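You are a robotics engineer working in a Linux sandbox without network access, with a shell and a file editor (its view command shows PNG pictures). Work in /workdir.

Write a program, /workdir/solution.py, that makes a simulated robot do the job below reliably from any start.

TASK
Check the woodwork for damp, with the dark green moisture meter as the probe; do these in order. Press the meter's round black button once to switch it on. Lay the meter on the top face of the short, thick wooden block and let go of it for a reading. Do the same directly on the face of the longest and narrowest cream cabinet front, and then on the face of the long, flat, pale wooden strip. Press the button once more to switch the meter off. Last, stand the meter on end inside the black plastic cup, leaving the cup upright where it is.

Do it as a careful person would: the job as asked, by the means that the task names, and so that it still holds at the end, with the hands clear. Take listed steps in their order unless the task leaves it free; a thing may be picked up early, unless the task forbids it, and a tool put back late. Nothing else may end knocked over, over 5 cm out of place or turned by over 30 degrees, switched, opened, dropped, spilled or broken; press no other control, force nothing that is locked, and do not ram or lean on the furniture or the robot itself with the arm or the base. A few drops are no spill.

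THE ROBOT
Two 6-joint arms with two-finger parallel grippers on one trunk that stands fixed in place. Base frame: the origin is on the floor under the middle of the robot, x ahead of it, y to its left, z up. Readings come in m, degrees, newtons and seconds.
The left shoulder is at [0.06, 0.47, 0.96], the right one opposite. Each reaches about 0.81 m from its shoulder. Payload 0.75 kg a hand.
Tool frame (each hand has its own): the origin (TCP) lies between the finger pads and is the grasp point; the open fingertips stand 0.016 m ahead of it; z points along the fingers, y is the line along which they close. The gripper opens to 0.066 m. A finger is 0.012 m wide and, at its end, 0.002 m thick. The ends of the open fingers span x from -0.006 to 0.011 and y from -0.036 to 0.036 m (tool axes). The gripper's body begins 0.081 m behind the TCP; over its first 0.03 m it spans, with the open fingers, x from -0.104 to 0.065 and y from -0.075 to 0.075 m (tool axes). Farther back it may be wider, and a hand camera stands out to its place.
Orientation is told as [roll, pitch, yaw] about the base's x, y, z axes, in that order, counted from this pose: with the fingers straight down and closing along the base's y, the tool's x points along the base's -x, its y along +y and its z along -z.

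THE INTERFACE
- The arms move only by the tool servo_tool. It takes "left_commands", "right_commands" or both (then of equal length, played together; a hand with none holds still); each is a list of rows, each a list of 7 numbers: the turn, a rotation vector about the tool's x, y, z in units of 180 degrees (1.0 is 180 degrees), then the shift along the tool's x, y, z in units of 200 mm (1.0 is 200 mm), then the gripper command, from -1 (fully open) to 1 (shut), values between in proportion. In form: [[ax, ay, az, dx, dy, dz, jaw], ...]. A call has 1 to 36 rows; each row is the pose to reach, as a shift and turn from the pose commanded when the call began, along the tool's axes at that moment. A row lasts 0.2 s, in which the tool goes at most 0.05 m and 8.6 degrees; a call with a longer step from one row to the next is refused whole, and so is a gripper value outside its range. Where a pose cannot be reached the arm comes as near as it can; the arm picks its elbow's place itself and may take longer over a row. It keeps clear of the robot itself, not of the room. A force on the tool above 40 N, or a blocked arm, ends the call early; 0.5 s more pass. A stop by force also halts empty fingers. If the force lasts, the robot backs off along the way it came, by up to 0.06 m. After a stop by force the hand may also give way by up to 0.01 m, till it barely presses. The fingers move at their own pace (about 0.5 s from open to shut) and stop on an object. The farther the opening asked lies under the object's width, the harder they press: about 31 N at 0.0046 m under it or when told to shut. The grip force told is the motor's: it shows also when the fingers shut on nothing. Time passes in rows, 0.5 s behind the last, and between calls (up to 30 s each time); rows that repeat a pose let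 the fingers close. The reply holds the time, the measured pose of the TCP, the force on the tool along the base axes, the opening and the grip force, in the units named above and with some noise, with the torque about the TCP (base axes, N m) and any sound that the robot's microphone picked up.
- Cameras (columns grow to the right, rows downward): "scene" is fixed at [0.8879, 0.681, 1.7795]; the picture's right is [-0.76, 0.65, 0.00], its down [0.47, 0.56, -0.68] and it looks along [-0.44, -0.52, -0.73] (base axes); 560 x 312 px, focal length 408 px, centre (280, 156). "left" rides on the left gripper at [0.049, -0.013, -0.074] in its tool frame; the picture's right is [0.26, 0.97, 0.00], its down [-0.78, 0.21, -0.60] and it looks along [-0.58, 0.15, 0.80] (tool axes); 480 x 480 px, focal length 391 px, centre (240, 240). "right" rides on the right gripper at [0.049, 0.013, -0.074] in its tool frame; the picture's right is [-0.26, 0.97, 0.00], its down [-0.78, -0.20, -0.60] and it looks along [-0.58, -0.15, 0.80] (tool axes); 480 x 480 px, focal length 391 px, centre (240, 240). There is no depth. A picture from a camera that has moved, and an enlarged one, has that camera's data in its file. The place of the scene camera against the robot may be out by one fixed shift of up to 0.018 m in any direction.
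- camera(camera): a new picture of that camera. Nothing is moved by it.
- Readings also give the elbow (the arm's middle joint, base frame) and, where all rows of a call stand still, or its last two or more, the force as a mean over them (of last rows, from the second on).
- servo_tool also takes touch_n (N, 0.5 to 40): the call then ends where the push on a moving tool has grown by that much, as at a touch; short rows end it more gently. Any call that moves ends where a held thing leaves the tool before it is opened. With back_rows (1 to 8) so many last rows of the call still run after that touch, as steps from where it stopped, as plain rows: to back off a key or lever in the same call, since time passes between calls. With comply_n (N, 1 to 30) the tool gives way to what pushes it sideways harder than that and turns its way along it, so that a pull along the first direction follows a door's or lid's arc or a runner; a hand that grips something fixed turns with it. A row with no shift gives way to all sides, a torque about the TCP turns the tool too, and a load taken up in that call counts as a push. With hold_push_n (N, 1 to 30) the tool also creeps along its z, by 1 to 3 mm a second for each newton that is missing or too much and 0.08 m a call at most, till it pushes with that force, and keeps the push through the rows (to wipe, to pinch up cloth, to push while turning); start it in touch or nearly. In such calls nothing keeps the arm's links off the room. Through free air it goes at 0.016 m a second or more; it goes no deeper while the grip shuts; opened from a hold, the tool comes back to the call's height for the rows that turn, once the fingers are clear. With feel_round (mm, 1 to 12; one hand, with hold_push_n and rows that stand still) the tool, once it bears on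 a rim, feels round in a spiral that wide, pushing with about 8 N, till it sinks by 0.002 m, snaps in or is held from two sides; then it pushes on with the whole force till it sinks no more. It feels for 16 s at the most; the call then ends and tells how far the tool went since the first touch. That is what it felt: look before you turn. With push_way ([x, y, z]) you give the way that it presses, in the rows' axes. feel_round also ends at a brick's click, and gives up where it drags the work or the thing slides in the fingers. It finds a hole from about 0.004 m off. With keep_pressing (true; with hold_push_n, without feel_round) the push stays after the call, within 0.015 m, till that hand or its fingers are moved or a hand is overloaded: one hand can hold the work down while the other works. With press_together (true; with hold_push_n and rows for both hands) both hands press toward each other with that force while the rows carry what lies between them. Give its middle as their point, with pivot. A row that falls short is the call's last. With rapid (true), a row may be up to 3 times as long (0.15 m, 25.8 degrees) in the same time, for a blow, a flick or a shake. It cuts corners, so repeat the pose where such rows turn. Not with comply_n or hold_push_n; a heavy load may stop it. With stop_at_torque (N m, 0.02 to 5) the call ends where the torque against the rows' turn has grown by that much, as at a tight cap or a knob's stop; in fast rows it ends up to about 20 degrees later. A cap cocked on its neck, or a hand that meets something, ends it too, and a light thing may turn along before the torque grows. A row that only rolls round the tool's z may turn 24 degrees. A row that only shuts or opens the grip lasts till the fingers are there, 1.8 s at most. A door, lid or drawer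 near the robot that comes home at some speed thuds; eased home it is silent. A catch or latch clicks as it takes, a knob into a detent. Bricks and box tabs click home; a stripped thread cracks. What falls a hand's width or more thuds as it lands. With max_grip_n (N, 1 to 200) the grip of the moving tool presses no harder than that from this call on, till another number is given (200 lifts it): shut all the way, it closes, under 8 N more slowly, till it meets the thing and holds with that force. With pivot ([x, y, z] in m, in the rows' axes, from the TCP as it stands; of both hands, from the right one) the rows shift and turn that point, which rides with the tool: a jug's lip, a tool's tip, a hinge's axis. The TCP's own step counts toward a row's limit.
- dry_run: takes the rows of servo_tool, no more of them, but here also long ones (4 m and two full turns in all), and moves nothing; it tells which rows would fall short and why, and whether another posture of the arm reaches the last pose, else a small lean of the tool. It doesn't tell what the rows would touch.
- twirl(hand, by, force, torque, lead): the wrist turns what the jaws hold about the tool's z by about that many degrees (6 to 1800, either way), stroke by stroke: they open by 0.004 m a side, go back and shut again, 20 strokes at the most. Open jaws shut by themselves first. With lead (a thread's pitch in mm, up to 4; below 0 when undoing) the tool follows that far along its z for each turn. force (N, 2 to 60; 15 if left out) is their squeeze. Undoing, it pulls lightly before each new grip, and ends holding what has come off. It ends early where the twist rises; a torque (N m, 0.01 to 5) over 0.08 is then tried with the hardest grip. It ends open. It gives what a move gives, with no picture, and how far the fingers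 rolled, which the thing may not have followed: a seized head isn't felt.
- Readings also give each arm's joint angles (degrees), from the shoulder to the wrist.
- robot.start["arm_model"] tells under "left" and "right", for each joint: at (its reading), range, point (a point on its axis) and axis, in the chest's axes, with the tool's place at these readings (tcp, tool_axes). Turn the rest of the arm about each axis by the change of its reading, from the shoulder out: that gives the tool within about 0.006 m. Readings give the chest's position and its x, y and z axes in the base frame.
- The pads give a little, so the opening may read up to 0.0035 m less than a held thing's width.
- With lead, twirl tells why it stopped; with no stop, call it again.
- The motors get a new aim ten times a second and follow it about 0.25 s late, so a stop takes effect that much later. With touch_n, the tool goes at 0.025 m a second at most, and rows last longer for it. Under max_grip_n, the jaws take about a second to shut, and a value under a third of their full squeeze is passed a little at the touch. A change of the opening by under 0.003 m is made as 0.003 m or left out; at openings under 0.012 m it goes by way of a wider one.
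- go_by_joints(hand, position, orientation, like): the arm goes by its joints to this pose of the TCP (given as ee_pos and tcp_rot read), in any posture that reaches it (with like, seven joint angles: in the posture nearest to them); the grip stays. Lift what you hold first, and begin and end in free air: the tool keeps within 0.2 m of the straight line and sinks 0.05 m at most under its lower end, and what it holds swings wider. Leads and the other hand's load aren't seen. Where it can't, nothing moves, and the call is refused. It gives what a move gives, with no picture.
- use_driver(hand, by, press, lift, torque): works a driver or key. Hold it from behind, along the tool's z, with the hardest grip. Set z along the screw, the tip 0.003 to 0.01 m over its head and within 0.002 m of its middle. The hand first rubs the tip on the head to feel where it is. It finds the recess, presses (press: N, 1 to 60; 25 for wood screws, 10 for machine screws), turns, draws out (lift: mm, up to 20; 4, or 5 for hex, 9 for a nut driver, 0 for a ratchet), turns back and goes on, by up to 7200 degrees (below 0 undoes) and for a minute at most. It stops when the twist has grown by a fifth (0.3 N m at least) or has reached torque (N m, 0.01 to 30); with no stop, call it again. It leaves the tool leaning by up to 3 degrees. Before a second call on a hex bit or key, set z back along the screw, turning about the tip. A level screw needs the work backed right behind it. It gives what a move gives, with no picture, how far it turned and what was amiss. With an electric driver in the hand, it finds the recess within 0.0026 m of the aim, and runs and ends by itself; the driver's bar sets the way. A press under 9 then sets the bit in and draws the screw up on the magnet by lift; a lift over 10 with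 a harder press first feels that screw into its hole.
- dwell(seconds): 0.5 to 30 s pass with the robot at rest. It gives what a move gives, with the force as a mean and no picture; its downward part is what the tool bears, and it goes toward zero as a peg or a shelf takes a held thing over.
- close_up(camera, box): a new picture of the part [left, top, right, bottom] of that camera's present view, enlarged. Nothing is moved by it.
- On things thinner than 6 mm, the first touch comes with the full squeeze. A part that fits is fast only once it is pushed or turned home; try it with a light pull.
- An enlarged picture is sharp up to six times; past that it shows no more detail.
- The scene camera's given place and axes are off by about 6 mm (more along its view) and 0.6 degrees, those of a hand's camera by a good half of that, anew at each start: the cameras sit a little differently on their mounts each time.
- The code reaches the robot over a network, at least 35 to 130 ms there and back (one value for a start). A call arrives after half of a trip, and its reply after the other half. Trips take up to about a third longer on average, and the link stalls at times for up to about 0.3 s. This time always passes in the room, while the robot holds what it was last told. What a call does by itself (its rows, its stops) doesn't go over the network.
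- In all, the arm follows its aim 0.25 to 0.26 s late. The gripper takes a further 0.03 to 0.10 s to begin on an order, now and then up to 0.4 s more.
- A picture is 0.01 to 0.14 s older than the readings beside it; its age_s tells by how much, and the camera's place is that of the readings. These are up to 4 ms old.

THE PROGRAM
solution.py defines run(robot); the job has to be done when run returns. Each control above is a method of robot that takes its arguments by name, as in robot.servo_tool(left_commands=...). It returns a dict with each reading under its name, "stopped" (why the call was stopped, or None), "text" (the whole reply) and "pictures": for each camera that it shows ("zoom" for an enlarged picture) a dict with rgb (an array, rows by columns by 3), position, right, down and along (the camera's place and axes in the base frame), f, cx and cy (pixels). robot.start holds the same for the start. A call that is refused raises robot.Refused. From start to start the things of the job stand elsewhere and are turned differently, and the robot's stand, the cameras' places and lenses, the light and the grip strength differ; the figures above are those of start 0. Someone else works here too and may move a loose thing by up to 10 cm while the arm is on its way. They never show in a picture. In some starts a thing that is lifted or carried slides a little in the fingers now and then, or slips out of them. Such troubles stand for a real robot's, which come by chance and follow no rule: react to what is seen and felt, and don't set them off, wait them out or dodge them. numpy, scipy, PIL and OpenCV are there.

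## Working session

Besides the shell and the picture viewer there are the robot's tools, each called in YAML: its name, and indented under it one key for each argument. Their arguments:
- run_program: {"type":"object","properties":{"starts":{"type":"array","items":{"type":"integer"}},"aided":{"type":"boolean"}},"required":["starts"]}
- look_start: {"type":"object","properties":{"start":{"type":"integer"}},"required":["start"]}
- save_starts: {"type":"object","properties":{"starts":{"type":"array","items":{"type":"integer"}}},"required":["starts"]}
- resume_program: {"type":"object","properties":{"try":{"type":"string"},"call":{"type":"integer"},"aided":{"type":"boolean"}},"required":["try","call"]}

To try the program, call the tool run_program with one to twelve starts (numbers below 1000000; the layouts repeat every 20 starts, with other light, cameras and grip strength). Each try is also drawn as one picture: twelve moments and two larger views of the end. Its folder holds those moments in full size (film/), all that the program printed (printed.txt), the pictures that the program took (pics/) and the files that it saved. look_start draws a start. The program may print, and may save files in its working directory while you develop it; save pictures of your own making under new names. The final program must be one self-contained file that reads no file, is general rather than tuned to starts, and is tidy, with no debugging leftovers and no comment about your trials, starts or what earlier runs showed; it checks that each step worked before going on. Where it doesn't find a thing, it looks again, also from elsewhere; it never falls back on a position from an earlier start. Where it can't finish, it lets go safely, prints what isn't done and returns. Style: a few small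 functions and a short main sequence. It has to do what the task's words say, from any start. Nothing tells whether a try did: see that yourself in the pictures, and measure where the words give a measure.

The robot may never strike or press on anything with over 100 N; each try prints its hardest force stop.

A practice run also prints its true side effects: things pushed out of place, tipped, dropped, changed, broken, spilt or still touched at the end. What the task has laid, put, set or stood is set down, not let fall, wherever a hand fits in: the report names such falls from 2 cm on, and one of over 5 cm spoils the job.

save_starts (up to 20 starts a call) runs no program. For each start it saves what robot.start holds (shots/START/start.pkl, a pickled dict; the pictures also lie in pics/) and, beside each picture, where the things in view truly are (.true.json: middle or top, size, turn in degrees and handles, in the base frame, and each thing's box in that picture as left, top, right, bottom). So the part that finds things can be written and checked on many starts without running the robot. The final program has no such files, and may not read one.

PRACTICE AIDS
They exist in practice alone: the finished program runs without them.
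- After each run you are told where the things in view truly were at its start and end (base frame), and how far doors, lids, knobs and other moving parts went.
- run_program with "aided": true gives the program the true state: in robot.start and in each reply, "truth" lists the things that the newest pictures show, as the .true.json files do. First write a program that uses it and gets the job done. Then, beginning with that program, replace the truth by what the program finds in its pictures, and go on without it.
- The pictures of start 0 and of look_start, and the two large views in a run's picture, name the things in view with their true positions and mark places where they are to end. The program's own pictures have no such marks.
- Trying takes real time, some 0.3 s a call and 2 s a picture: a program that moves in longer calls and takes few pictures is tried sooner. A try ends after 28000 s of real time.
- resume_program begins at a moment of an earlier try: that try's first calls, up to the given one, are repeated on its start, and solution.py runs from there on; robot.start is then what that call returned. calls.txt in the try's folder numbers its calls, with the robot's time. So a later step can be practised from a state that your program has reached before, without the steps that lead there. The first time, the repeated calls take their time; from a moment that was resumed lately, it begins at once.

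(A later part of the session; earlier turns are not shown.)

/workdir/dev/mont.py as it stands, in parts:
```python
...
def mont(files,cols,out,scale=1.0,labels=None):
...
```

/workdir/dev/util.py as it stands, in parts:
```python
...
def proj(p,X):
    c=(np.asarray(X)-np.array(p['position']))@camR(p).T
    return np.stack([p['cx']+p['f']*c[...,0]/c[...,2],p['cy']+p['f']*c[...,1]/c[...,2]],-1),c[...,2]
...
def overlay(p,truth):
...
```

View /workdir/dev/o.png

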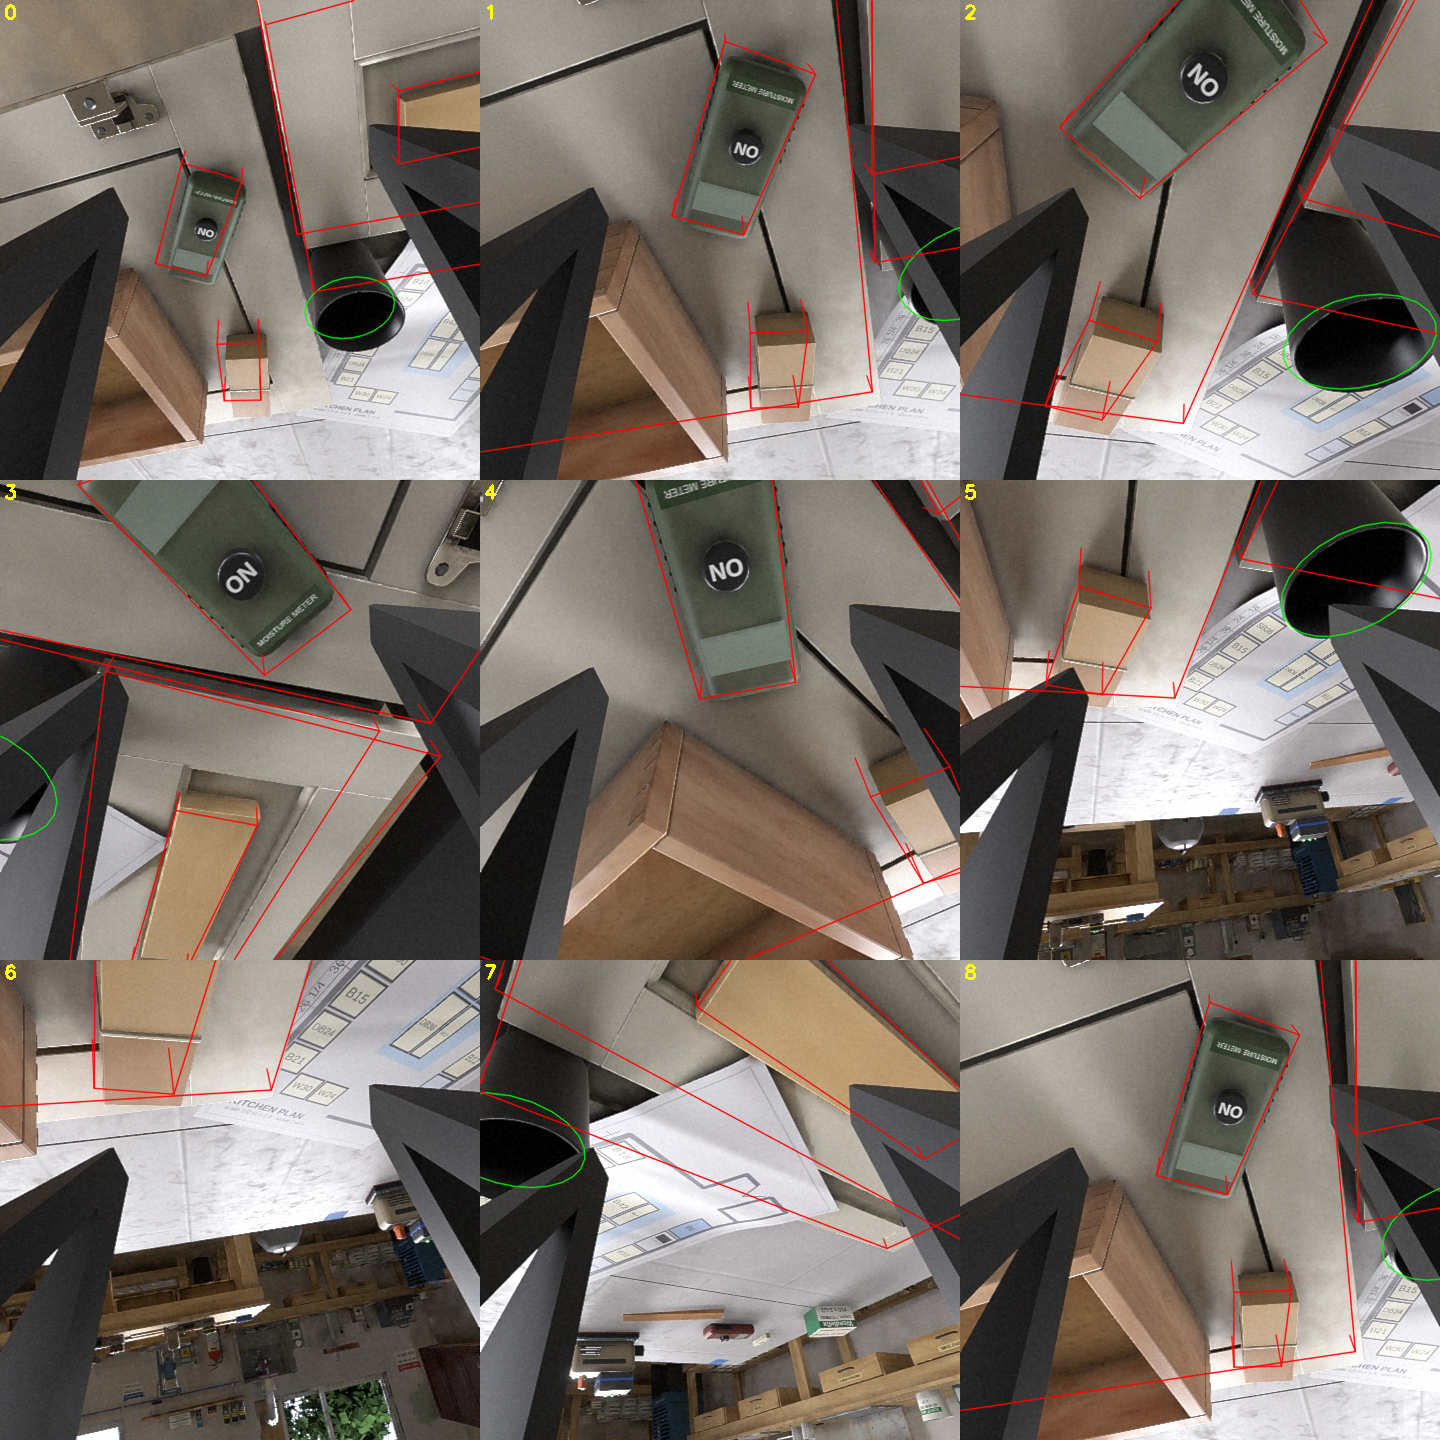

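View /workdir/runs/002_start0/pics/039_zoom.png

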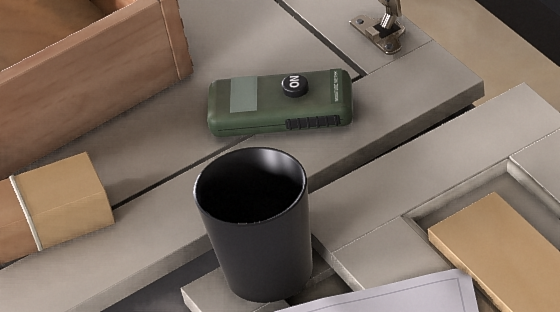

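```bash
cd /workdir; cat > dev/base.py <<'E'
import numpy as np, pickle, time
from scipy.spatial.transform import Rotation as Rot
R0=np.diag([-1.,1,-1])
LOG=[]
SH={'left':np.array([.06,.47,.96]),'right':np.array([.06,-.47,.96])}
def pose(r,h): return np.array(r[h+'_ee_pos']), Rot.from_euler('xyz',r[h+'_tcp_rot'],degrees=True).as_matrix()@R0
def ori(az,tilt,spin=0):
    return Rot.from_euler('zyz',[spin,-tilt,az],degrees=True).as_matrix()@R0
def rv(v): return Rot.from_rotvec(v).as_matrix()
def wrist(h,p,R):
    w=p-0.2*R[:,2]-SH[h]; d=np.linalg.norm(w)
    a=np.arctan2(w[1],w[0]); el=np.arcsin(w[2]/d)
    pitch=el-np.arccos(np.clip((d*d+.09-.3059**2)/(2*d*.3),-1,1))
    F=Rot.from_euler('yz',[-pitch,a]).as_matrix()
    M=F.T@R@np.array([[0,0,-1.],[0,1,0],[1,0,0]])
    q=np.degrees([np.arctan2(M[1,0],-M[2,0]),np.arccos(np.clip(M[0,0],-1,1)),np.arctan2(M[0,1],M[0,2])])
    return d,q
def path(h,p0,Ra,p1,Rb,step=0.03,turn=7):
    ax=np.cross(Ra[:,2],Rb[:,2]); s=np.linalg.norm(ax)
    sw=ax/max(s,1e-9)*np.arctan2(s,Ra[:,2]@Rb[:,2])
    tw=Rot.from_matrix((rv(sw)@Ra).T@Rb).as_rotvec()[2]
    best=None
    for t in (tw,tw-2*np.pi*np.sign(tw)):
        n=int(max(1,np.ceil(np.linalg.norm(p1-p0)/step),np.ceil(np.degrees(np.hypot(np.linalg.norm(sw),t))/turn)))
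        P=[(p0+(p1-p0)*u,rv(sw*u)@Ra@rv([0,0,t*u])) for u in np.arange(n+1)/n]
        q=np.array([wrist(h,*x)[1] for x in P])
        if np.abs(np.diff(q[:,2])).max()<180: return P[1:]
    raise RuntimeError('no path')
class A:
    def __init__(s,robot): s.robot=robot; s.r=robot.start; s.jaw={'left':-1,'right':-1}
    def pose(s,h): return pose(s.r,h)
    def move(s,h,p,R,step=0.03,tag='',turn=7,hold=0,**k):
        p=np.array(p,float)
        p0,Rm=pose(s.r,h)
        P=path(h,p0,Rm,p,R,step,turn); P+=[P[-1]]*hold
        for i in range(0,len(P),20):
            rows=[[*(Rot.from_matrix(Rm.T@b).as_rotvec()/np.pi),*(Rm.T@(a-p0)/0.2),s.jaw[h]] for a,b in P[i:i+20]]
            s.r=s.robot.servo_tool(**{h+'_commands':rows},**k)
            p0,Rm=P[i:i+20][-1]
            if s.r['stopped']: break
        p1,R1=pose(s.r,h)
        print(tag,'t',s.r['t'],'err',np.round((p1-p)*1000,1),np.round(np.degrees(Rot.from_matrix(R1@R.T).as_rotvec()),1),'F',s.r[h+'_force'],s.r[h+'_joint angles'],np.round(wrist(h,p1,R1)[1]),s.r['stopped'])
        return s.r
    def grip(s,h,j,**k):
        s.jaw[h]=j
        s.r=s.robot.servo_tool(**{h+'_commands':[[0,0,0,0,0,0,j]]*3},**k)
        print('grip',j,s.r[h+'_gripper_width'],s.r[h+'_grip_force'],s.r['stopped'])
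        return s.r
    def pic(s,c,tag=''):
        r=s.robot.camera(camera=c); LOG.append({**s.r,**r,'tag':tag}); return r
    def zoom(s,c,box,tag=''):
        r=s.robot.close_up(camera=c,box=box); LOG.append({**s.r,**r,'tag':tag}); return r
    def thing(s,name):
        return next(t for t in s.r['truth'] if t['name']==name)
def save(): pickle.dump(LOG,open('log.pkl','wb'))
E
cat > dev/exp2.py <<'E'
def run(robot):
    a=A(robot)
    LOG.append(dict(robot.start))
    c=np.array(a.thing('black plastic cup')['centre'])-[.555,-.129,.887]
    p,R=a.pose('left')
    a.move('left',(0.3,0.4,1.15),ori(0,0))
    poses=[((0.36,-0.2,1.15),ori(30,0)),((0.42,-0.15,1.12),ori(40,-10)),((0.45,-0.2,1.08),ori(30,0,60)),((0.52,-0.2,1.08),ori(30,10,120)),((0.58,-0.2,1.12),ori(30,30,160)),((0.65,-0.25,1.1),ori(30,40,160)),((0.45,-0.0,1.15),ori(50,35,160)),((0.45,-0.05,1.02),ori(50,25,160)),
      ((0.55,-0.18,1.08),ori(30,55,160)),((0.45,-0.28,1.02),ori(30,10,90)),((0.45,-0.28,1.02),ori(30,0,0)),((0.45,-0.18,1.04),ori(30,0,-70)),((0.5,-0.2,1.1),ori(30,20,-150)),((0.6,-0.25,1.05),ori(30,35,-150)),((0.42,-0.25,1.05),ori(30,25,0)),((0.36,-0.2,1.15),ori(30,0))]
    for k,(p,R) in enumerate(poses):
        for i in range(2): a.move('right',np.array(p)+c*[0,1,0],R,tag=f'{k}.{i}')
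        a.pic('right')
    save()
E
cat dev/base.py dev/exp2.py > solution.py
```

```text
(no output)
```

run_program:
  starts: [0,20,6,9]
  aided: true

```text
start 0: the program ran to its end; ended at 57 s after 50 calls; force stops 0; side effects: none; picture: runs/003_start0/film.png
truly, at the start (base frame, m): moisture meter button middle [0.445, -0.248, 0.889], slid to -0.0 (shut 0.0, open 0.004); moisture meter middle [0.457, -0.256, 0.871], turned -123.0 degrees; glued corner block middle [0.682, -0.27, 0.877], turned -12.0 degrees; narrow cabinet front middle [0.405, 0.228, 0.848], turned 88.0 degrees; maple stile middle [0.418, 0.08, 0.859], turned 89.0 degrees; black plastic cup middle [0.555, -0.129, 0.887], turned 90.0 degrees; right hinge arm middle [0.316, -0.289, 0.89], turned to -0.0 degrees (shut 0.0, open 80.0); short cabinet front middle [0.471, 0.142, 0.829], turned 89.0 degrees
truly, at the end (base frame, m): moisture meter button middle [0.445, -0.248, 0.889], slid to -0.0 (shut 0.0, open 0.004); moisture meter middle [0.457, -0.256, 0.871], turned -123.0 degrees; glued corner block middle [0.682, -0.27, 0.877], turned -12.0 degrees; narrow cabinet front middle [0.405, 0.228, 0.848], turned 88.0 degrees; maple stile middle [0.418, 0.08, 0.859], turned 89.0 degrees; black plastic cup middle [0.555, -0.129, 0.887], turned 90.0 degrees; right hinge arm middle [0.316, -0.289, 0.89], turned to -0.0 degrees (shut 0.0, open 80.0); short cabinet front middle [0.471, 0.142, 0.829], turned 89.0 degrees
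truly, parts that move: moisture meter button slides from 0 (shut) to 4 (open) mm: -0 at the start, -0 to -0 on the way, -0 at the end; right hinge arm turns from 0 (shut) to 80 (open) degrees: -0 at the start, -0 to -0 on the way, -0 at the end; left hinge arm turns from 0 (shut) to 80 (open) degrees: -0 at the start, -0 to -0 on the way, -0 at the end
5, -4.3, 0.6] [50.0, 42.9, 0.0, 12.3, -0.7, 89.6, -160.0] [  -1.   90. -160.] None
7.0 t 25.2 err [  2.3   5.6 -17.7] [-1.1  1.1  0.2] F [15.5, 17.1, 3.7] [46.8, 29.4, 0.0, 61.8, 1.7, 65.3, -163.8] [   2.   65. -164.] None
7.1 t 26.0 err [-0.5 -0.6 -2.3] [0.1 0.2 0.2] F [16.3, 16.3, 5.0] [46.5, 26.7, 0.0, 63.8, 1.9, 64.5, -164.1] [   2.   65. -164.] None
8.0 t 28.0 err [-1.4 -3.8  1.6] [0.4 0.4 0.1] F [14.6, 10.1, 2.5] [30.3, 9.3, 0.0, 90.2, 0.4, 25.6, -159.9] [   0.   26. -160.] None
8.1 t 29.1 err [-1.2 -3.6  2.2] [ 0.3  0.1 -0.4] F [0.5, -0.6, -2.9] [30.6, 9.3, 0.0, 90.3, -1.9, 25.4, -157.5] [  -2.   25. -158.] None
9.0 t 32.2 err [-0.2  4.6  7.5] [ 0.8 -1.6  0.6] F [-10.5, -4.5, -6.6] [26.2, 7.1, 0.0, 88.1, 0.8, 73.0, -94.7] [  1.  73. -95.] None
9.1 t 33.0 err [-0.3 -0.9  4.2] [ 0.2 -0.4 -0.3] F [-9.4, -3.0, -2.9] [25.5, 7.5, 0.0, 88.0, 0.8, 74.0, -94.4] [  1.  74. -94.] None
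10.0 t 36.4 err [ 0.9 -1.5 -1.2] [-0.1  0.3 -0.2] F [-14.2, -7.5, -6.3] [25.7, 15.1, 0.0, 77.9, 0.1, 87.3, -4.2] [ 0. 87. -4.] None
10.1 t 37.2 err [ 1.  -0.9 -1.2] [-0.1  0.3 -0.2] F [0.2, -0.5, 3.2] [25.8, 15.2, 0.0, 77.8, 0.1, 87.4, -4.0] [ 0. 87. -4.] None
11.0 t 39.9 err [-0.8 -0.2  0.3] [ 0.  -0.3  0.5] F [-16.2, -13.2, -8.8] [36.7, 26.4, 0.0, 56.4, -0.1, 97.0, 76.1] [-0. 97. 76.] None
11.1 t 40.8 err [-0.2  1.  -0.5] [-0.1 -0.  -0.1] F [-16.7, -14.1, -9.4] [36.8, 26.9, 0.0, 55.6, -0.1, 97.5, 76.8] [-0. 98. 77.] None
12.0 t 43.9 err [  3.1   4.3 -15.4] [-1.2  1.6  0.4] F [19.5, 12.6, 9.4] [32.0, 21.4, 0.0, 57.6, -0.7, 83.0, 151.5] [ -1.  83. 152.] None
12.1 t 44.8 err [ 0.1 -0.7  0.4] [ 0.2  0.  -0.2] F [20.5, 12.6, 9.3] [31.6, 19.1, 0.0, 58.6, -0.4, 82.2, 151.8] [ -0.  82. 152.] None
13.0 t 46.5 err [-3.6 -2.4 21.1] [ 1.  -1.8 -0.5] F [1.9, 1.4, 6.1] [20.1, 20.3, 0.0, 67.8, 6.9, 55.5, 138.5] [  7.  55. 139.] None
13.1 t 47.3 err [ 0.5 -0.6 -3.2] [ 0.3  0.4 -0.1] F [-14.1, -4.2, -3.9] [20.1, 22.8, 0.0, 67.8, 7.3, 55.3, 138.0] [  7.  55. 138.] None
14.0 t 53.2 err [ 5.2 -0.4 -9. ] [-0.6  0.7 -0.3] F [13.4, 7.9, 2.0] [31.4, -2.4, 0.0, 99.8, -0.9, 58.5, 1.8] [-1. 59.  2.] None
14.1 t 54.0 err [-1.7  0.5 -1.2] [-0.2 -0.1  0.4] F [12.5, 6.6, 1.4] [32.1, -4.0, 0.0, 100.4, -1.2, 58.6, 2.0] [-1. 59.  2.] None
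15.0 t 55.9 err [-5.1 -4.7  7.8] [ 0.7 -1.2  0.3] F [-11.4, -11.3, -12.7] [42.1, 10.7, 0.0, 57.0, -0.3, 111.0, 11.7] [ -0. 111.  12.] None
15.1 t 56.7 err [-2.   1.5  0.7] [ 0.   0.  -0.1] F [-13.3, -11.7, -12.7] [42.4, 12.8, 0.0, 55.4, 0.0, 111.8, 12.4] [  0. 112.  12.] None

start 20: the program ran to its end; ended at 54 s after 50 calls; force stops 0; side effects: none; picture: runs/003_start20/film.png
truly, at the start (base frame, m): moisture meter button middle [0.445, -0.248, 0.889], slid to -0.0 (shut 0.0, open 0.004); moisture meter middle [0.457, -0.256, 0.871], turned -123.0 degrees; glued corner block middle [0.682, -0.27, 0.877], turned -12.0 degrees; narrow cabinet front middle [0.405, 0.228, 0.848], turned 88.0 degrees; maple stile middle [0.418, 0.08, 0.859], turned 89.0 degrees; black plastic cup middle [0.555, -0.129, 0.887], turned 90.0 degrees; right hinge arm middle [0.316, -0.289, 0.89], turned to -0.0 degrees (shut 0.0, open 80.0)
truly, at the end (base frame, m): moisture meter button middle [0.445, -0.248, 0.889], slid to -0.0 (shut 0.0, open 0.004); moisture meter middle [0.457, -0.256, 0.871], turned -123.0 degrees; glued corner block middle [0.682, -0.27, 0.877], turned -12.0 degrees; narrow cabinet front middle [0.405, 0.228, 0.848], turned 88.0 degrees; maple stile middle [0.418, 0.08, 0.859], turned 89.0 degrees; black plastic cup middle [0.555, -0.129, 0.887], turned 90.0 degrees; right hinge arm middle [0.316, -0.289, 0.89], turned to -0.0 degrees (shut 0.0, open 80.0); short cabinet front middle [0.471, 0.142, 0.829], turned 89.0 degrees
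truly, parts that move: moisture meter button slides from 0 (shut) to 4 (open) mm: -0 at the start, -0 to -0 on the way, -0 at the end; right hinge arm turns from 0 (shut) to 80 (open) degrees: -0 at the start, -0 to -0 on the way, -0 at the end; left hinge arm turns from 0 (shut) to 80 (open) degrees: -0 at the start, -0 to -0 on the way, -0 at the end
.0, -11.0, -5.5] [50.1, 40.9, 0.0, 16.5, -0.5, 87.8, -160.2] [  -0.   88. -160.] None
7.0 t 23.0 err [ -0.1   4.7 -20.4] [-1.4  1.3 -0.2] F [17.0, 19.0, 4.4] [47.0, 29.2, 0.0, 62.6, 1.3, 65.0, -163.1] [   1.   65. -163.] None
7.1 t 23.8 err [ 0.3 -0.3 -0.3] [-0.  -0.1 -0. ] F [11.5, 13.7, 1.6] [46.6, 26.8, 0.0, 63.2, 1.4, 64.9, -163.6] [   1.   65. -164.] None
8.0 t 25.7 err [ 0.4 -0.4  0.9] [0.7 0.5 0.4] F [14.9, 9.6, 4.2] [30.4, 9.9, 0.0, 89.6, 0.9, 25.5, -160.1] [   1.   26. -160.] None
8.1 t 26.5 err [ 1.5 -3.3  0.3] [ 0.2  0.1 -0.3] F [16.8, 8.8, 2.2] [30.4, 9.8, 0.0, 89.9, -1.0, 25.3, -158.6] [  -1.   25. -158.] None
9.0 t 29.6 err [-2.7  1.3  5.5] [ 0.7 -1.3  0.5] F [-4.4, -0.8, -5.3] [25.9, 6.6, 0.0, 89.2, 0.8, 72.7, -94.8] [  1.  73. -95.] None
9.1 t 30.4 err [-1.7 -1.4  6.9] [ 0.2 -0.4 -0.1] F [-13.7, -4.6, -5.9] [25.5, 7.2, 0.0, 88.0, 0.8, 74.3, -94.6] [  1.  74. -95.] None
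10.0 t 33.7 err [ 1.3 -1.8  0.2] [ 0.2 -0.2 -0.1] F [-13.4, -8.3, -7.5] [25.6, 14.6, 0.0, 78.3, 0.1, 86.8, -4.3] [ 0. 87. -4.] None
10.1 t 34.5 err [ 0.3  0.3 -0.2] [-0.1 -0.  -0.2] F [-14.3, -7.9, -6.3] [26.0, 14.9, 0.0, 78.0, -0.1, 87.1, -3.8] [-0. 87. -4.] None
11.0 t 37.3 err [ 0.9 -0.4 -0.5] [-0.2  0.3  0. ] F [-17.3, -13.1, -9.6] [36.5, 27.3, 0.0, 55.0, 0.0, 98.1, 76.5] [ 0. 98. 77.] None
11.1 t 38.1 err [ 1.7  0.3 -1.4] [-0.2  0.1 -0.1] F [9.2, 5.3, 6.8] [36.5, 27.4, 0.0, 55.0, 0.0, 97.8, 76.6] [-0. 98. 77.] None
12.0 t 41.2 err [  1.    5.2 -15. ] [-1.1  1.7  0.4] F [16.2, 12.1, 7.1] [32.2, 21.0, 0.0, 58.2, -0.6, 82.7, 151.7] [ -1.  83. 152.] None
12.1 t 42.0 err [-0.3 -0.7  0.9] [ 0.2 -0.3 -0.2] F [17.8, 12.5, 10.8] [31.7, 18.7, 0.0, 59.2, -0.5, 81.7, 151.8] [ -1.  82. 152.] None
13.0 t 43.7 err [-3.7 -2.4 21.2] [ 1.1 -1.5 -0.4] F [2.2, 1.4, 6.7] [20.1, 20.5, 0.0, 67.4, 7.1, 55.9, 138.4] [  7.  56. 138.] None
13.1 t 44.5 err [ 1.9 -1.3 -0.7] [ 0.2 -0.2 -0. ] F [1.1, -0.2, 5.8] [20.0, 22.7, 0.0, 67.6, 7.1, 55.1, 137.8] [  7.  55. 138.] None
14.0 t 50.2 err [  3.9   1.4 -11.5] [-0.6  1.  -0.2] F [13.3, 7.4, 2.2] [31.7, -2.2, 0.0, 100.0, -0.9, 58.4, 2.2] [-1. 58.  2.] None
14.1 t 51.0 err [-1.2 -0.8 -1.8] [-0.3  0.2  0. ] F [9.3, 4.0, -1.1] [31.9, -3.9, 0.0, 100.4, -1.1, 58.9, 2.1] [-1. 59.  2.] None
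15.0 t 52.7 err [-5.7 -4.8  9.3] [ 0.7 -1.6  0.5] F [-12.1, -11.0, -12.2] [42.3, 10.6, 0.0, 56.9, -0.6, 111.0, 11.5] [ -1. 111.  12.] None
15.1 t 53.5 err [-1.4  2.2  1.4] [0.  0.  0.2] F [-13.8, -11.8, -14.3] [42.4, 13.0, 0.0, 55.0, 0.0, 112.0, 12.2] [ -0. 112.  12.] None

start 6: the program crashed; ended at 28 s after 21 calls; force stops 0; side effects: none; picture: runs/003_start6/film.png
truly, at the start (base frame, m): moisture meter button middle [0.394, -0.344, 0.889], slid to -0.0 (shut 0.0, open 0.004); moisture meter middle [0.404, -0.354, 0.871], turned -136.0 degrees; glued corner block middle [0.723, -0.318, 0.877], turned 152.0 degrees; narrow cabinet front middle [0.405, 0.128, 0.848], turned 88.0 degrees; maple stile middle [0.418, -0.02, 0.859], turned 89.0 degrees; black plastic cup middle [0.555, -0.229, 0.887], turned 90.0 degrees; right hinge arm middle [0.316, -0.389, 0.89], turned to -0.0 degrees (shut 0.0, open 80.0)
truly, at the end (base frame, m): moisture meter button middle [0.394, -0.344, 0.889], slid to -0.0 (shut 0.0, open 0.004); moisture meter middle [0.404, -0.354, 0.871], turned -136.0 degrees; glued corner block middle [0.723, -0.318, 0.877], turned 152.0 degrees; narrow cabinet front middle [0.405, 0.128, 0.848], turned 88.0 degrees; maple stile middle [0.418, -0.02, 0.859], turned 89.0 degrees; black plastic cup middle [0.555, -0.229, 0.887], turned 90.0 degrees; hinged cabinet front middle [0.553, -0.585, 0.85], turned 91.0 degrees; kitchen plan middle [0.724, -0.102, 0.83], its own corners [[0.872, -0.341, 0.82], [1.005, -0.095, 0.82], [0.576, 0.137, 0.847], [0.449, -0.109, 0.859]], 100% lying open; right hinge arm middle [0.316, -0.389, 0.89], turned to -0.0 degrees (shut 0.0, open 80.0)
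truly, parts that move: moisture meter button slides from 0 (shut) to 4 (open) mm: -0 at the start, -0 to -0 on the way, -0 at the end; right hinge arm turns from 0 (shut) to 80 (open) degrees: -0 at the start, -0 to -0 on the way, -0 at the end
 t 1.2 err [-2.3  2.7  4.5] [-0.1 -0.5  0.1] F [-0.5, 0.3, 7.1] [15.8, -18.8, 0.0, 91.1, -0.1, 107.2, 15.9] [  0. 107. -16.] None
0.0 t 2.7 err [-4.8 -0.3  1.9] [-0.   0.1 -0. ] F [-12.6, -6.2, -10.2] [29.9, -0.9, 0.0, 73.3, 0.0, 107.7, -0.2] [ -0. 108.  -0.] None
0.1 t 3.5 err [ 0.3  0.1 -0.1] [0.  0.  0.2] F [-12.5, -6.1, -10.3] [29.5, -0.1, 0.0, 72.8, 0.0, 107.4, -0.7] [  0. 107.  -1.] None
1.0 t 4.7 err [ 2.7 -2.  -0.8] [ 0.6 -0.1 -0.5] F [-19.4, -12.2, -14.2] [31.4, 23.7, 0.0, 45.8, -1.1, 120.0, -8.7] [ -1. 120.  -9.] None
1.1 t 5.5 err [ 1.6  0.5 -0.3] [-0.3  0.2  0. ] F [-20.6, -12.8, -15.7] [32.1, 24.7, 0.0, 44.1, -1.7, 121.5, -8.7] [ -2. 121.  -9.] None
2.0 t 7.7 err [  3.4   4.4 -11.1] [-1.   1.6  0.1] F [20.5, 9.8, 9.5] [24.0, 15.8, 0.0, 67.3, -0.4, 98.8, -66.1] [ -0.  99. -66.] None
2.1 t 8.6 err [ 0.7 -1.5  0.1] [ 0.4 -0.2  0.2] F [17.4, 9.4, 8.0] [23.2, 13.4, 0.0, 68.6, 0.3, 97.7, -67.0] [  0.  98. -67.] None
3.0 t 11.0 err [-7.1 -1.  11.9] [ 0.4 -0.8 -0.1] F [-18.9, -6.2, -9.0] [19.7, 18.7, 0.0, 59.2, 1.8, 91.3, -130.1] [   2.   91. -130.] None
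3.1 t 11.8 err [0.4 0.  0.9] [ 0.  -0.2 -0. ] F [-19.3, -7.1, -9.8] [19.5, 20.7, 0.0, 58.2, 1.8, 91.0, -130.4] [   2.   91. -130.] None
4.0 t 13.8 err [ 2.1 -0.1 -9.9] [-0.3  1.   0. ] F [-9.6, -3.3, -6.6] [15.4, 20.8, 0.0, 56.6, 7.5, 74.5, -174.8] [   8.   75. -175.] None
4.1 t 14.6 err [ 2.5 -0.1 -8.4] [-0.3  0.8  0.1] F [-4.9, -1.8, -9.7] [15.4, 20.8, 0.0, 56.4, 7.6, 74.5, -174.9] [   8.   75. -175.] None
5.0 t 26.9 err [-3.1  1.4 19.6] [ 0.3 -2.1  0.4] F [-4.0, 0.3, 1.1] [6.7, 24.9, 0.0, 53.4, 17.0, 63.0, 173.5] [ 17.  63. 174.] None
5.1 t 27.6 err [0.4 0.1 4.4] [ 0.5 -0.3 -0.1] F [-5.9, -0.7, 0.6] [6.6, 26.3, 0.0, 53.4, 16.9, 63.3, 174.2] [ 17.  63. 174.] None
Traceback (most recent call last):
  File "solution.py", line 65, in run
    for i in range(2): a.move('right',np.array(p)+c*[0,1,0],R,tag=f'{k}.{i}')
                       ~~~~~~^^^^^^^^^^^^^^^^^^^^^^^^^^^^^^^^^^^^^^^^^^^^^^^^
  File "solution.py", line 35, in move
    P=path(h,p0,Rm,p,R,step,turn); P+=[P[-1]]*hold
  File "solution.py", line 28, in path
    raise RuntimeError('no path')
RuntimeError: no path

start 9: the program ran to its end; ended at 58 s after 50 calls; force stops 0; side effects: none; picture: runs/003_start9/film.png
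truly, at the start (base frame, m): moisture meter button middle [0.452, -0.257, 0.889], slid to -0.0 (shut 0.0, open 0.004); moisture meter middle [0.466, -0.253, 0.871], turned -72.0 degrees; glued corner block middle [0.695, -0.244, 0.877], turned 128.0 degrees; narrow cabinet front middle [0.405, 0.228, 0.848], turned 88.0 degrees; maple stile middle [0.418, 0.08, 0.859], turned 89.0 degrees; black plastic cup middle [0.555, -0.129, 0.887], turned 90.0 degrees; right hinge arm middle [0.316, -0.289, 0.89], turned to -0.0 degrees (shut 0.0, open 80.0); short cabinet front middle [0.471, 0.142, 0.829], turned 89.0 degrees
truly, at the end (base frame, m): moisture meter button middle [0.452, -0.257, 0.889], slid to -0.0 (shut 0.0, open 0.004); moisture meter middle [0.466, -0.253, 0.871], turned -72.0 degrees; glued corner block middle [0.695, -0.244, 0.877], turned 128.0 degrees; narrow cabinet front middle [0.405, 0.228, 0.848], turned 88.0 degrees; maple stile middle [0.418, 0.08, 0.859], turned 89.0 degrees; black plastic cup middle [0.555, -0.129, 0.887], turned 90.0 degrees; right hinge arm middle [0.316, -0.289, 0.89], turned to -0.0 degrees (shut 0.0, open 80.0); short cabinet front middle [0.471, 0.142, 0.829], turned 89.0 degrees
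truly, parts that move: moisture meter button slides from 0 (shut) to 4 (open) mm: -0 at the start, -0 to -0 on the way, -0 at the end; right hinge arm turns from 0 (shut) to 80 (open) degrees: -0 at the start, -0 to -0 on the way, -0 at the end; left hinge arm turns from 0 (shut) to 80 (open) degrees: -0 at the start, -0 to -0 on the way, -0 at the end
 [-2.8, -4.5, -0.4] [50.0, 42.0, 0.0, 13.7, -0.8, 89.2, -160.2] [  -1.   91. -160.] None
7.0 t 25.5 err [  0.4   6.  -17.7] [-0.9  1.2  0.3] F [15.2, 17.1, 3.5] [46.9, 29.1, 0.0, 62.3, 1.8, 65.0, -163.7] [   2.   65. -164.] None
7.1 t 26.4 err [ 0.5  0.1 -2. ] [-0.   0.1 -0. ] F [15.4, 16.9, 5.4] [46.6, 27.0, 0.0, 63.2, 1.7, 64.8, -163.8] [   2.   65. -164.] None
8.0 t 28.4 err [-0.9 -3.9  1.9] [ 0.5  0.4 -0. ] F [14.3, 9.1, 2.7] [30.3, 9.3, 0.0, 90.2, 0.4, 25.5, -159.7] [   0.   26. -160.] None
8.1 t 29.2 err [-0.8 -3.1  3.1] [ 0.5 -0.2 -0.1] F [3.0, 0.6, -1.1] [30.5, 9.2, 0.0, 90.4, -0.7, 24.9, -158.8] [  -1.   25. -159.] None
9.0 t 32.5 err [-0.5  4.1  6.4] [ 0.5 -1.3  0.4] F [-4.7, -1.6, -3.2] [26.2, 7.3, 0.0, 88.1, 0.6, 73.3, -94.4] [  1.  73. -94.] None
9.1 t 33.3 err [-0.9 -0.9  5.5] [ 0.2 -0.5 -0.2] F [-6.8, -2.3, -0.7] [25.6, 7.3, 0.0, 88.0, 0.7, 74.1, -94.4] [  1.  74. -94.] None
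10.0 t 36.8 err [ 0.4 -1.7 -2.3] [-0.2  0.3  0. ] F [-13.4, -7.6, -5.3] [25.7, 15.0, 0.0, 78.3, 0.0, 87.1, -4.3] [-0. 87. -4.] None
10.1 t 37.6 err [ 0.5 -1.1 -1. ] [-0.1  0.4 -0.2] F [-6.6, -3.1, -0.9] [25.8, 15.1, 0.0, 77.8, 0.1, 87.5, -4.1] [ 0. 87. -4.] None
11.0 t 40.7 err [0.7 0.2 1.8] [-0.1 -0.3  0. ] F [-6.3, -5.0, 0.2] [36.7, 26.9, 0.0, 55.2, -0.2, 97.7, 76.7] [-0. 98. 77.] None
11.1 t 41.6 err [ 0.5  1.4 -1.4] [ 0.2 -0.1  0. ] F [5.8, 5.5, 6.1] [36.7, 27.0, 0.0, 55.8, 0.1, 97.1, 76.7] [ 0. 97. 77.] None
12.0 t 44.8 err [  2.1   3.  -15.8] [-1.1  1.6  0.6] F [19.1, 12.3, 8.3] [31.9, 21.0, 0.0, 58.4, -0.5, 82.6, 151.2] [ -1.  83. 151.] None
12.1 t 45.6 err [-0.4  0.4  0.9] [ 0.2 -0.1 -0.4] F [17.4, 11.3, 8.1] [31.8, 19.0, 0.0, 58.7, -0.5, 82.1, 152.2] [ -1.  82. 152.] None
13.0 t 47.4 err [-3.7 -2.2 20.3] [ 1.  -1.5 -0.2] F [2.7, 0.9, 6.4] [20.1, 20.5, 0.0, 67.5, 7.1, 55.8, 138.2] [  7.  56. 138.] None
13.1 t 48.2 err [ 1.1 -1.8 -1.2] [ 0.1  0.1 -0.3] F [-0.9, -0.5, 5.3] [20.0, 22.6, 0.0, 67.6, 7.0, 55.4, 138.1] [  7.  55. 138.] None
14.0 t 54.1 err [  5.1  -0.5 -10. ] [-0.5  1.  -0.3] F [13.1, 6.6, 2.0] [31.2, -2.2, 0.0, 99.7, -0.5, 58.7, 1.6] [-1. 59.  2.] None
14.1 t 54.9 err [-1.7 -0.2 -1.4] [-0.2 -0.   0.4] F [12.1, 7.4, 4.4] [31.9, -4.0, 0.0, 100.5, -1.0, 58.7, 1.7] [-1. 59.  2.] None
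15.0 t 56.7 err [-5.8 -4.3  6.3] [ 0.5 -1.6 -0.1] F [-10.9, -10.3, -10.7] [42.5, 10.4, 0.0, 57.7, -0.8, 110.4, 12.2] [ -1. 110.  12.] None
15.1 t 57.8 err [-1.2  2.1  1. ] [-0.   0.2  0.1] F [-12.5, -10.7, -12.4] [42.3, 13.2, 0.0, 54.8, 0.2, 112.2, 12.2] [  0. 112.  12.] None
```

```bash
cd /workdir; python3 -c "
import sys; sys.path.insert(0,'dev')
from util import *; from mont import mont
L=pickle.load(open('runs/003_start20/log.pkl','rb'))
ims=[overlay(r['pictures']['right'],r['truth']) for r in L[1:17]]
mont(ims,4,'dev/o.png',labels=range(1,17))
"
```

```text
(no output)
```

View /workdir/dev/o.png

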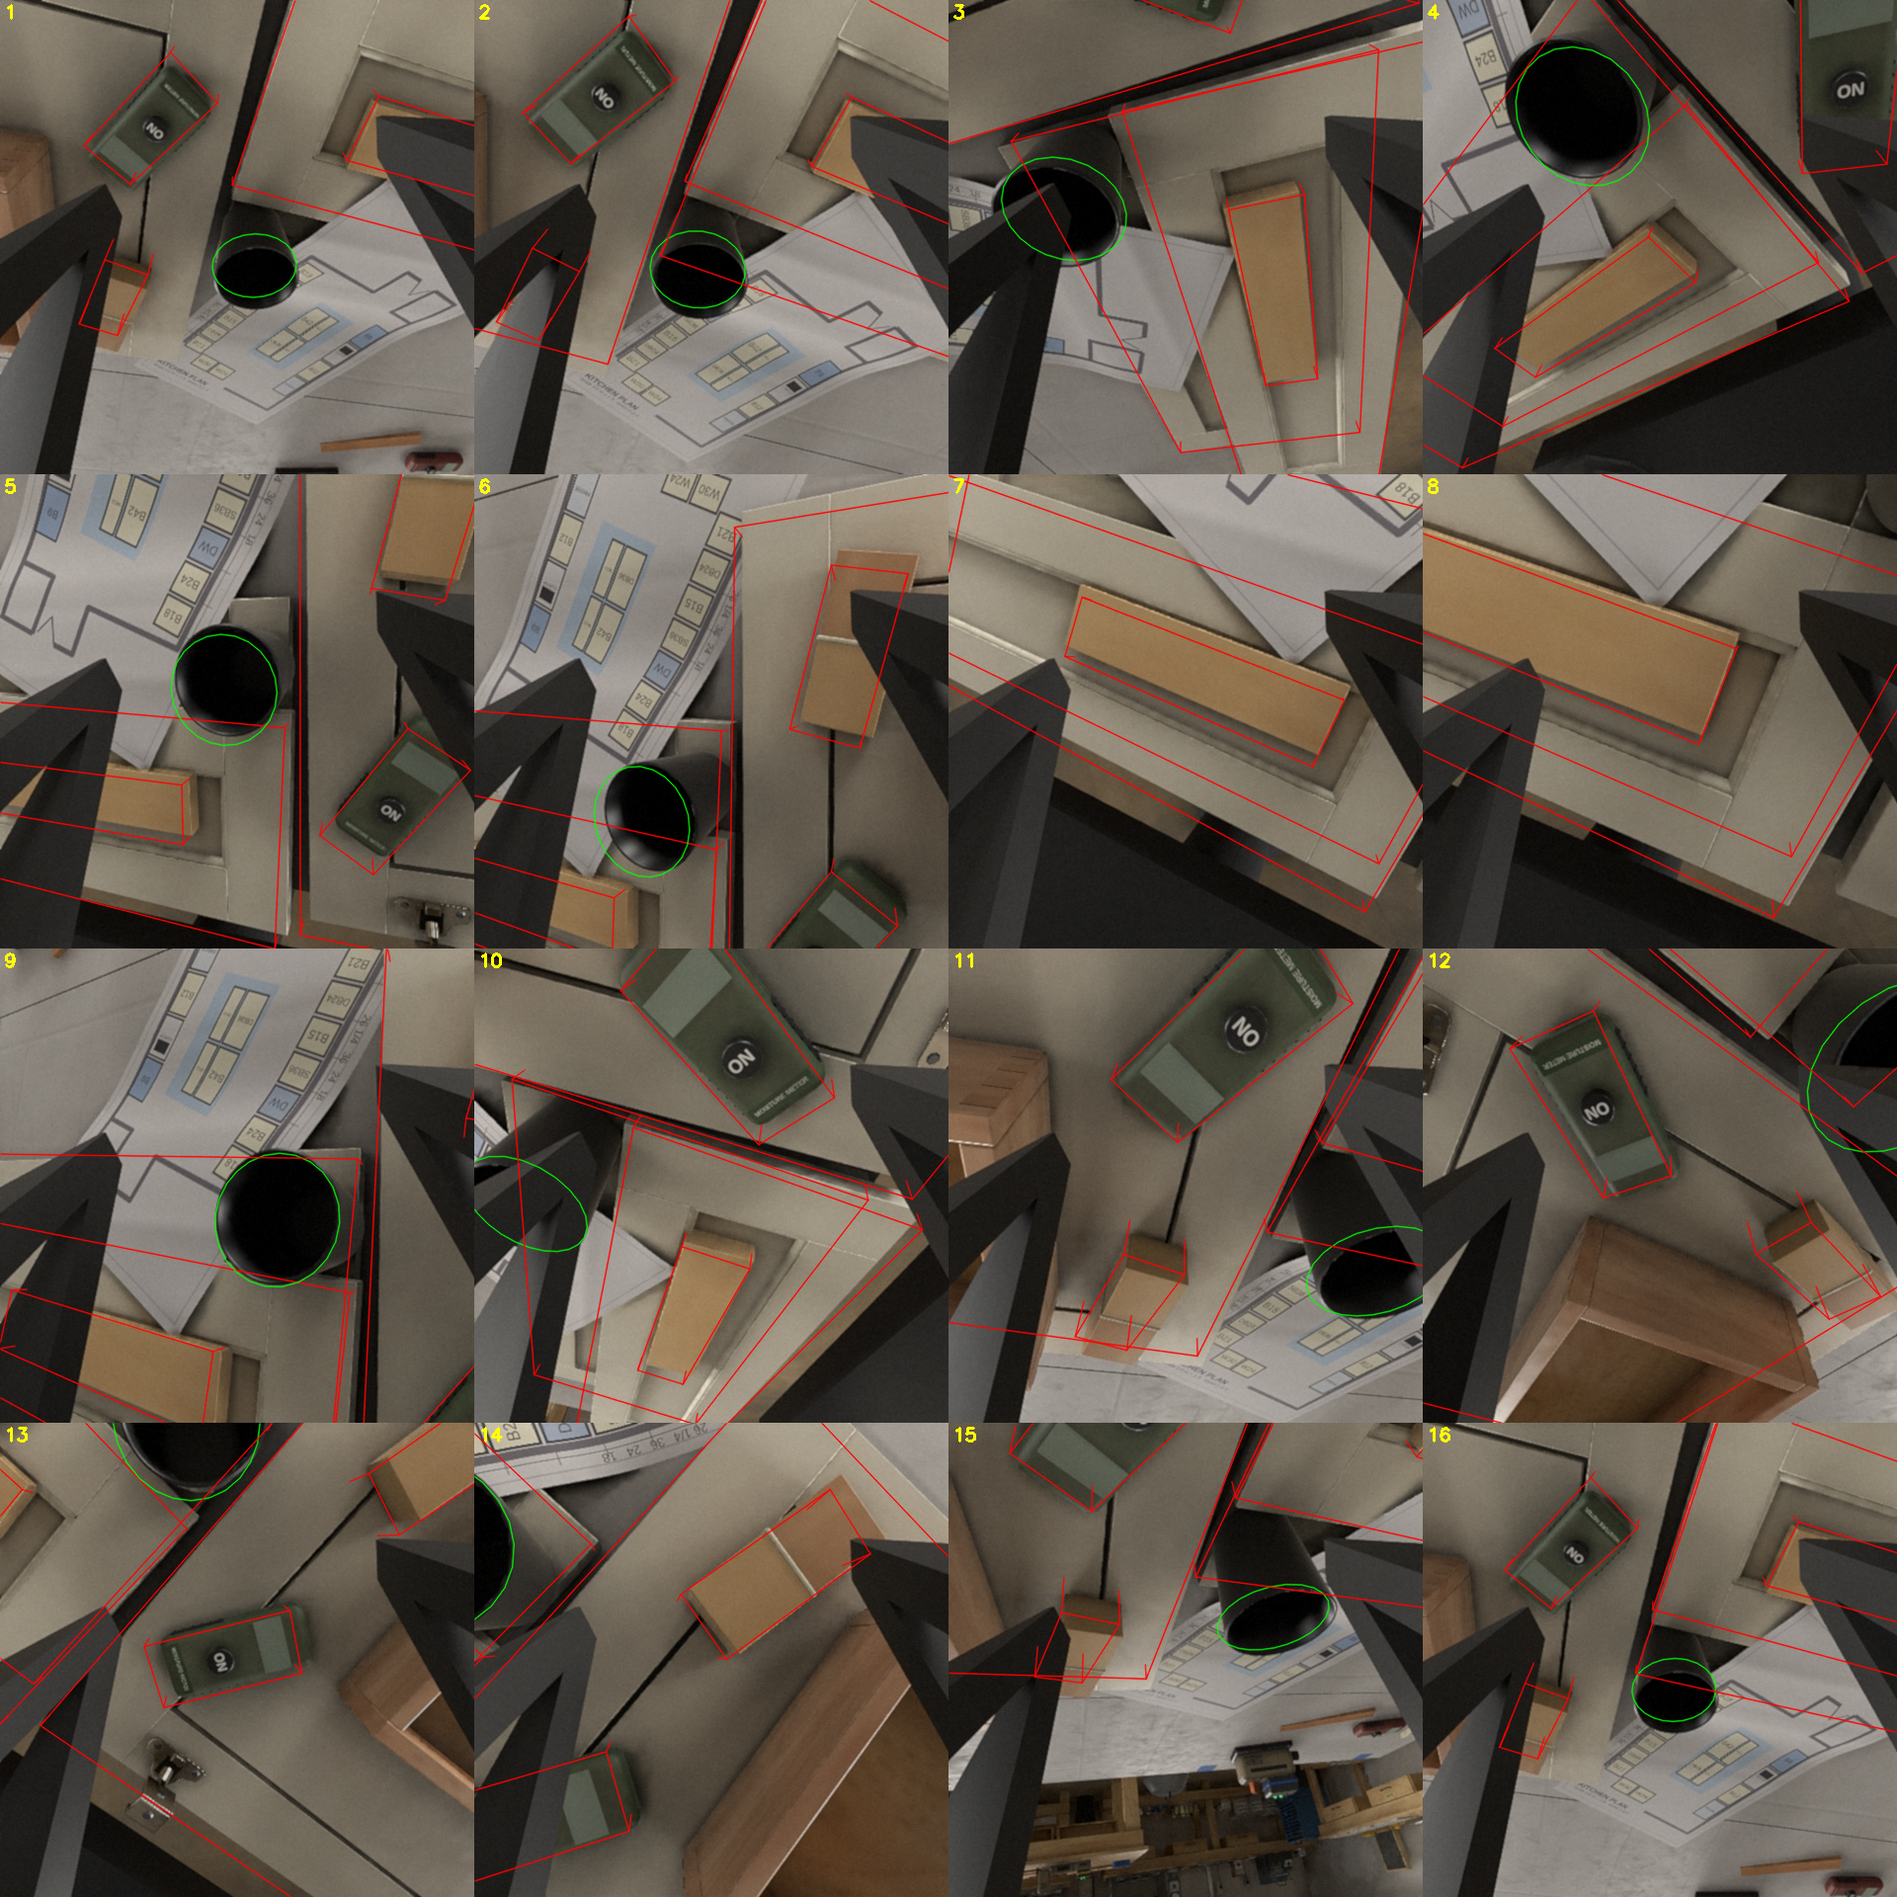

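```bash
cd /workdir; cat >> dev/util.py <<'E'
def ortho(p,z,x0,x1,y0,y1,res=0.001):
    xs=np.arange(x1,x0,-res); ys=np.arange(y1,y0,-res)
    X=np.stack(np.broadcast_arrays(xs[:,None],ys[None,:],z),-1)
    uv,d=proj(p,X); uv[d<0]=-100
    return cv2.remap(p['rgb'],(uv[...,0]-.5).astype('f4'),(uv[...,1]-.5).astype('f4'),cv2.INTER_CUBIC)
E
cat > dev/exp3.py <<'E'
def run(robot):
    a=A(robot)
    LOG.append(dict(robot.start))
    a.move('left',(0.25,0.6,1.2),ori(0,0))
    a.move('right',(0.25,-0.6,1.2),ori(0,0))
    a.pic('scene')
    s=robot.start['pictures']['scene']
    M=np.array([s['right'],s['down'],s['along']])
    c=np.array(a.thing('black plastic cup')['centre'])-[.555,-.129,.887]
    for X,w in (((.45,-.25,.86),60),((.65,-.3,.86),60),((.55,-.2,.86),110),((.42,.0,.86),60),((.42,.2,.86),110),((.555,-.129,.88),47),(np.array(a.thing('moisture meter')['centre'])-c,47)):
        v=M@(X+c-s['position']); u=v[:2]/v[2]*s['f']+[280,156]
        h=w*312/560
        u=np.clip(u,[w,h],[560-w,312-h])
        a.zoom('scene',[int(u[0]-w),int(u[1]-h),int(u[0]+w),int(u[1]+h)])
    # the gripper seen from the other hand
    a.move('right',(0.42,-0.05,1.08),ori(0,0))
    for p,R in (((0.40,0.2,1.12),ori(-90,50)),((0.3,0.15,1.12),ori(-60,50))):
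        a.move('left',p,R); a.pic('left')
        a.move('right',(0.42,-0.05,1.08),ori(0,0,90)); a.pic('left')
        a.grip('right',1); a.pic('left'); a.pic('right')
        a.move('right',(0.42,-0.05,1.08),ori(0,0)); a.pic('left')
        a.grip('right',-1)
    save()
E
sed -i 's/^        print(tag,.t.,s.r/        if VERB: print(tag,"t",s.r/; s/^LOG=\[\]/LOG=[]; VERB=0/' dev/base.py
cat dev/base.py dev/exp3.py > solution.py
```

```text
(no output)
```

run_program:
  starts: [16]
  aided: true

```text
start 16: the program ran to its end; ended at 26 s after 31 calls; force stops 0; side effects: none; picture: runs/004_start16/film.png
truly, at the start (base frame, m): moisture meter button middle [0.423, -0.358, 0.889], slid to -0.0 (shut 0.0, open 0.004); moisture meter middle [0.424, -0.344, 0.871], turned -5.0 degrees; glued corner block middle [0.734, -0.324, 0.877], turned -134.0 degrees; narrow cabinet front middle [0.405, 0.128, 0.848], turned 88.0 degrees; maple stile middle [0.418, -0.02, 0.859], turned 89.0 degrees; black plastic cup middle [0.555, -0.229, 0.887], turned 90.0 degrees; right hinge arm middle [0.316, -0.389, 0.89], turned to -0.0 degrees (shut 0.0, open 80.0)
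truly, at the end (base frame, m): moisture meter button middle [0.423, -0.358, 0.889], slid to -0.0 (shut 0.0, open 0.004); moisture meter middle [0.424, -0.344, 0.871], turned -5.0 degrees; glued corner block middle [0.734, -0.324, 0.877], turned -134.0 degrees; narrow cabinet front middle [0.405, 0.128, 0.848], turned 88.0 degrees; maple stile middle [0.418, -0.02, 0.859], turned 89.0 degrees; black plastic cup middle [0.555, -0.229, 0.887], turned 90.0 degrees; short cabinet front middle [0.471, 0.042, 0.829], turned 89.0 degrees; right hinge arm middle [0.316, -0.389, 0.89], turned to -0.0 degrees (shut 0.0, open 80.0); kitchen plan middle [0.724, -0.102, 0.83], its own corners [[0.872, -0.341, 0.82], [1.005, -0.095, 0.82], [0.576, 0.137, 0.847], [0.449, -0.109, 0.859]], 100% lying open
truly, parts that move: moisture meter button slides from 0 (shut) to 4 (open) mm: -0 at the start, -0 to -0 on the way, -0 at the end; right hinge arm turns from 0 (shut) to 80 (open) degrees: -0 at the start, -0 to -0 on the way, -0 at the end; left hinge arm turns from 0 (shut) to 80 (open) degrees: -0 at the start, -0 to -0 on the way, -0 at the end
grip 1 0.0 23.8 None
grip -1 0.0659 0.1 None
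grip 1 0.0 23.9 None
grip -1 0.0659 0.1 None
```

```bash
cd /workdir; python3 -c "
import sys; sys.path.insert(0,'dev')
from util import *; from mont import mont
L=pickle.load(open('runs/004_start16/log.pkl','rb'))
ims=[cv2.cvtColor(list(r['pictures'].values())[0]['rgb'],cv2.COLOR_RGB2BGR) for r in L[1:]]
mont(ims[:9],3,'dev/o.png',labels=range(9))
mont([cv2.convertScaleAbs(i,alpha=1.6) for i in ims[8:]],4,'dev/o2.png',labels=range(10))
"
```

```text
(no output)
```

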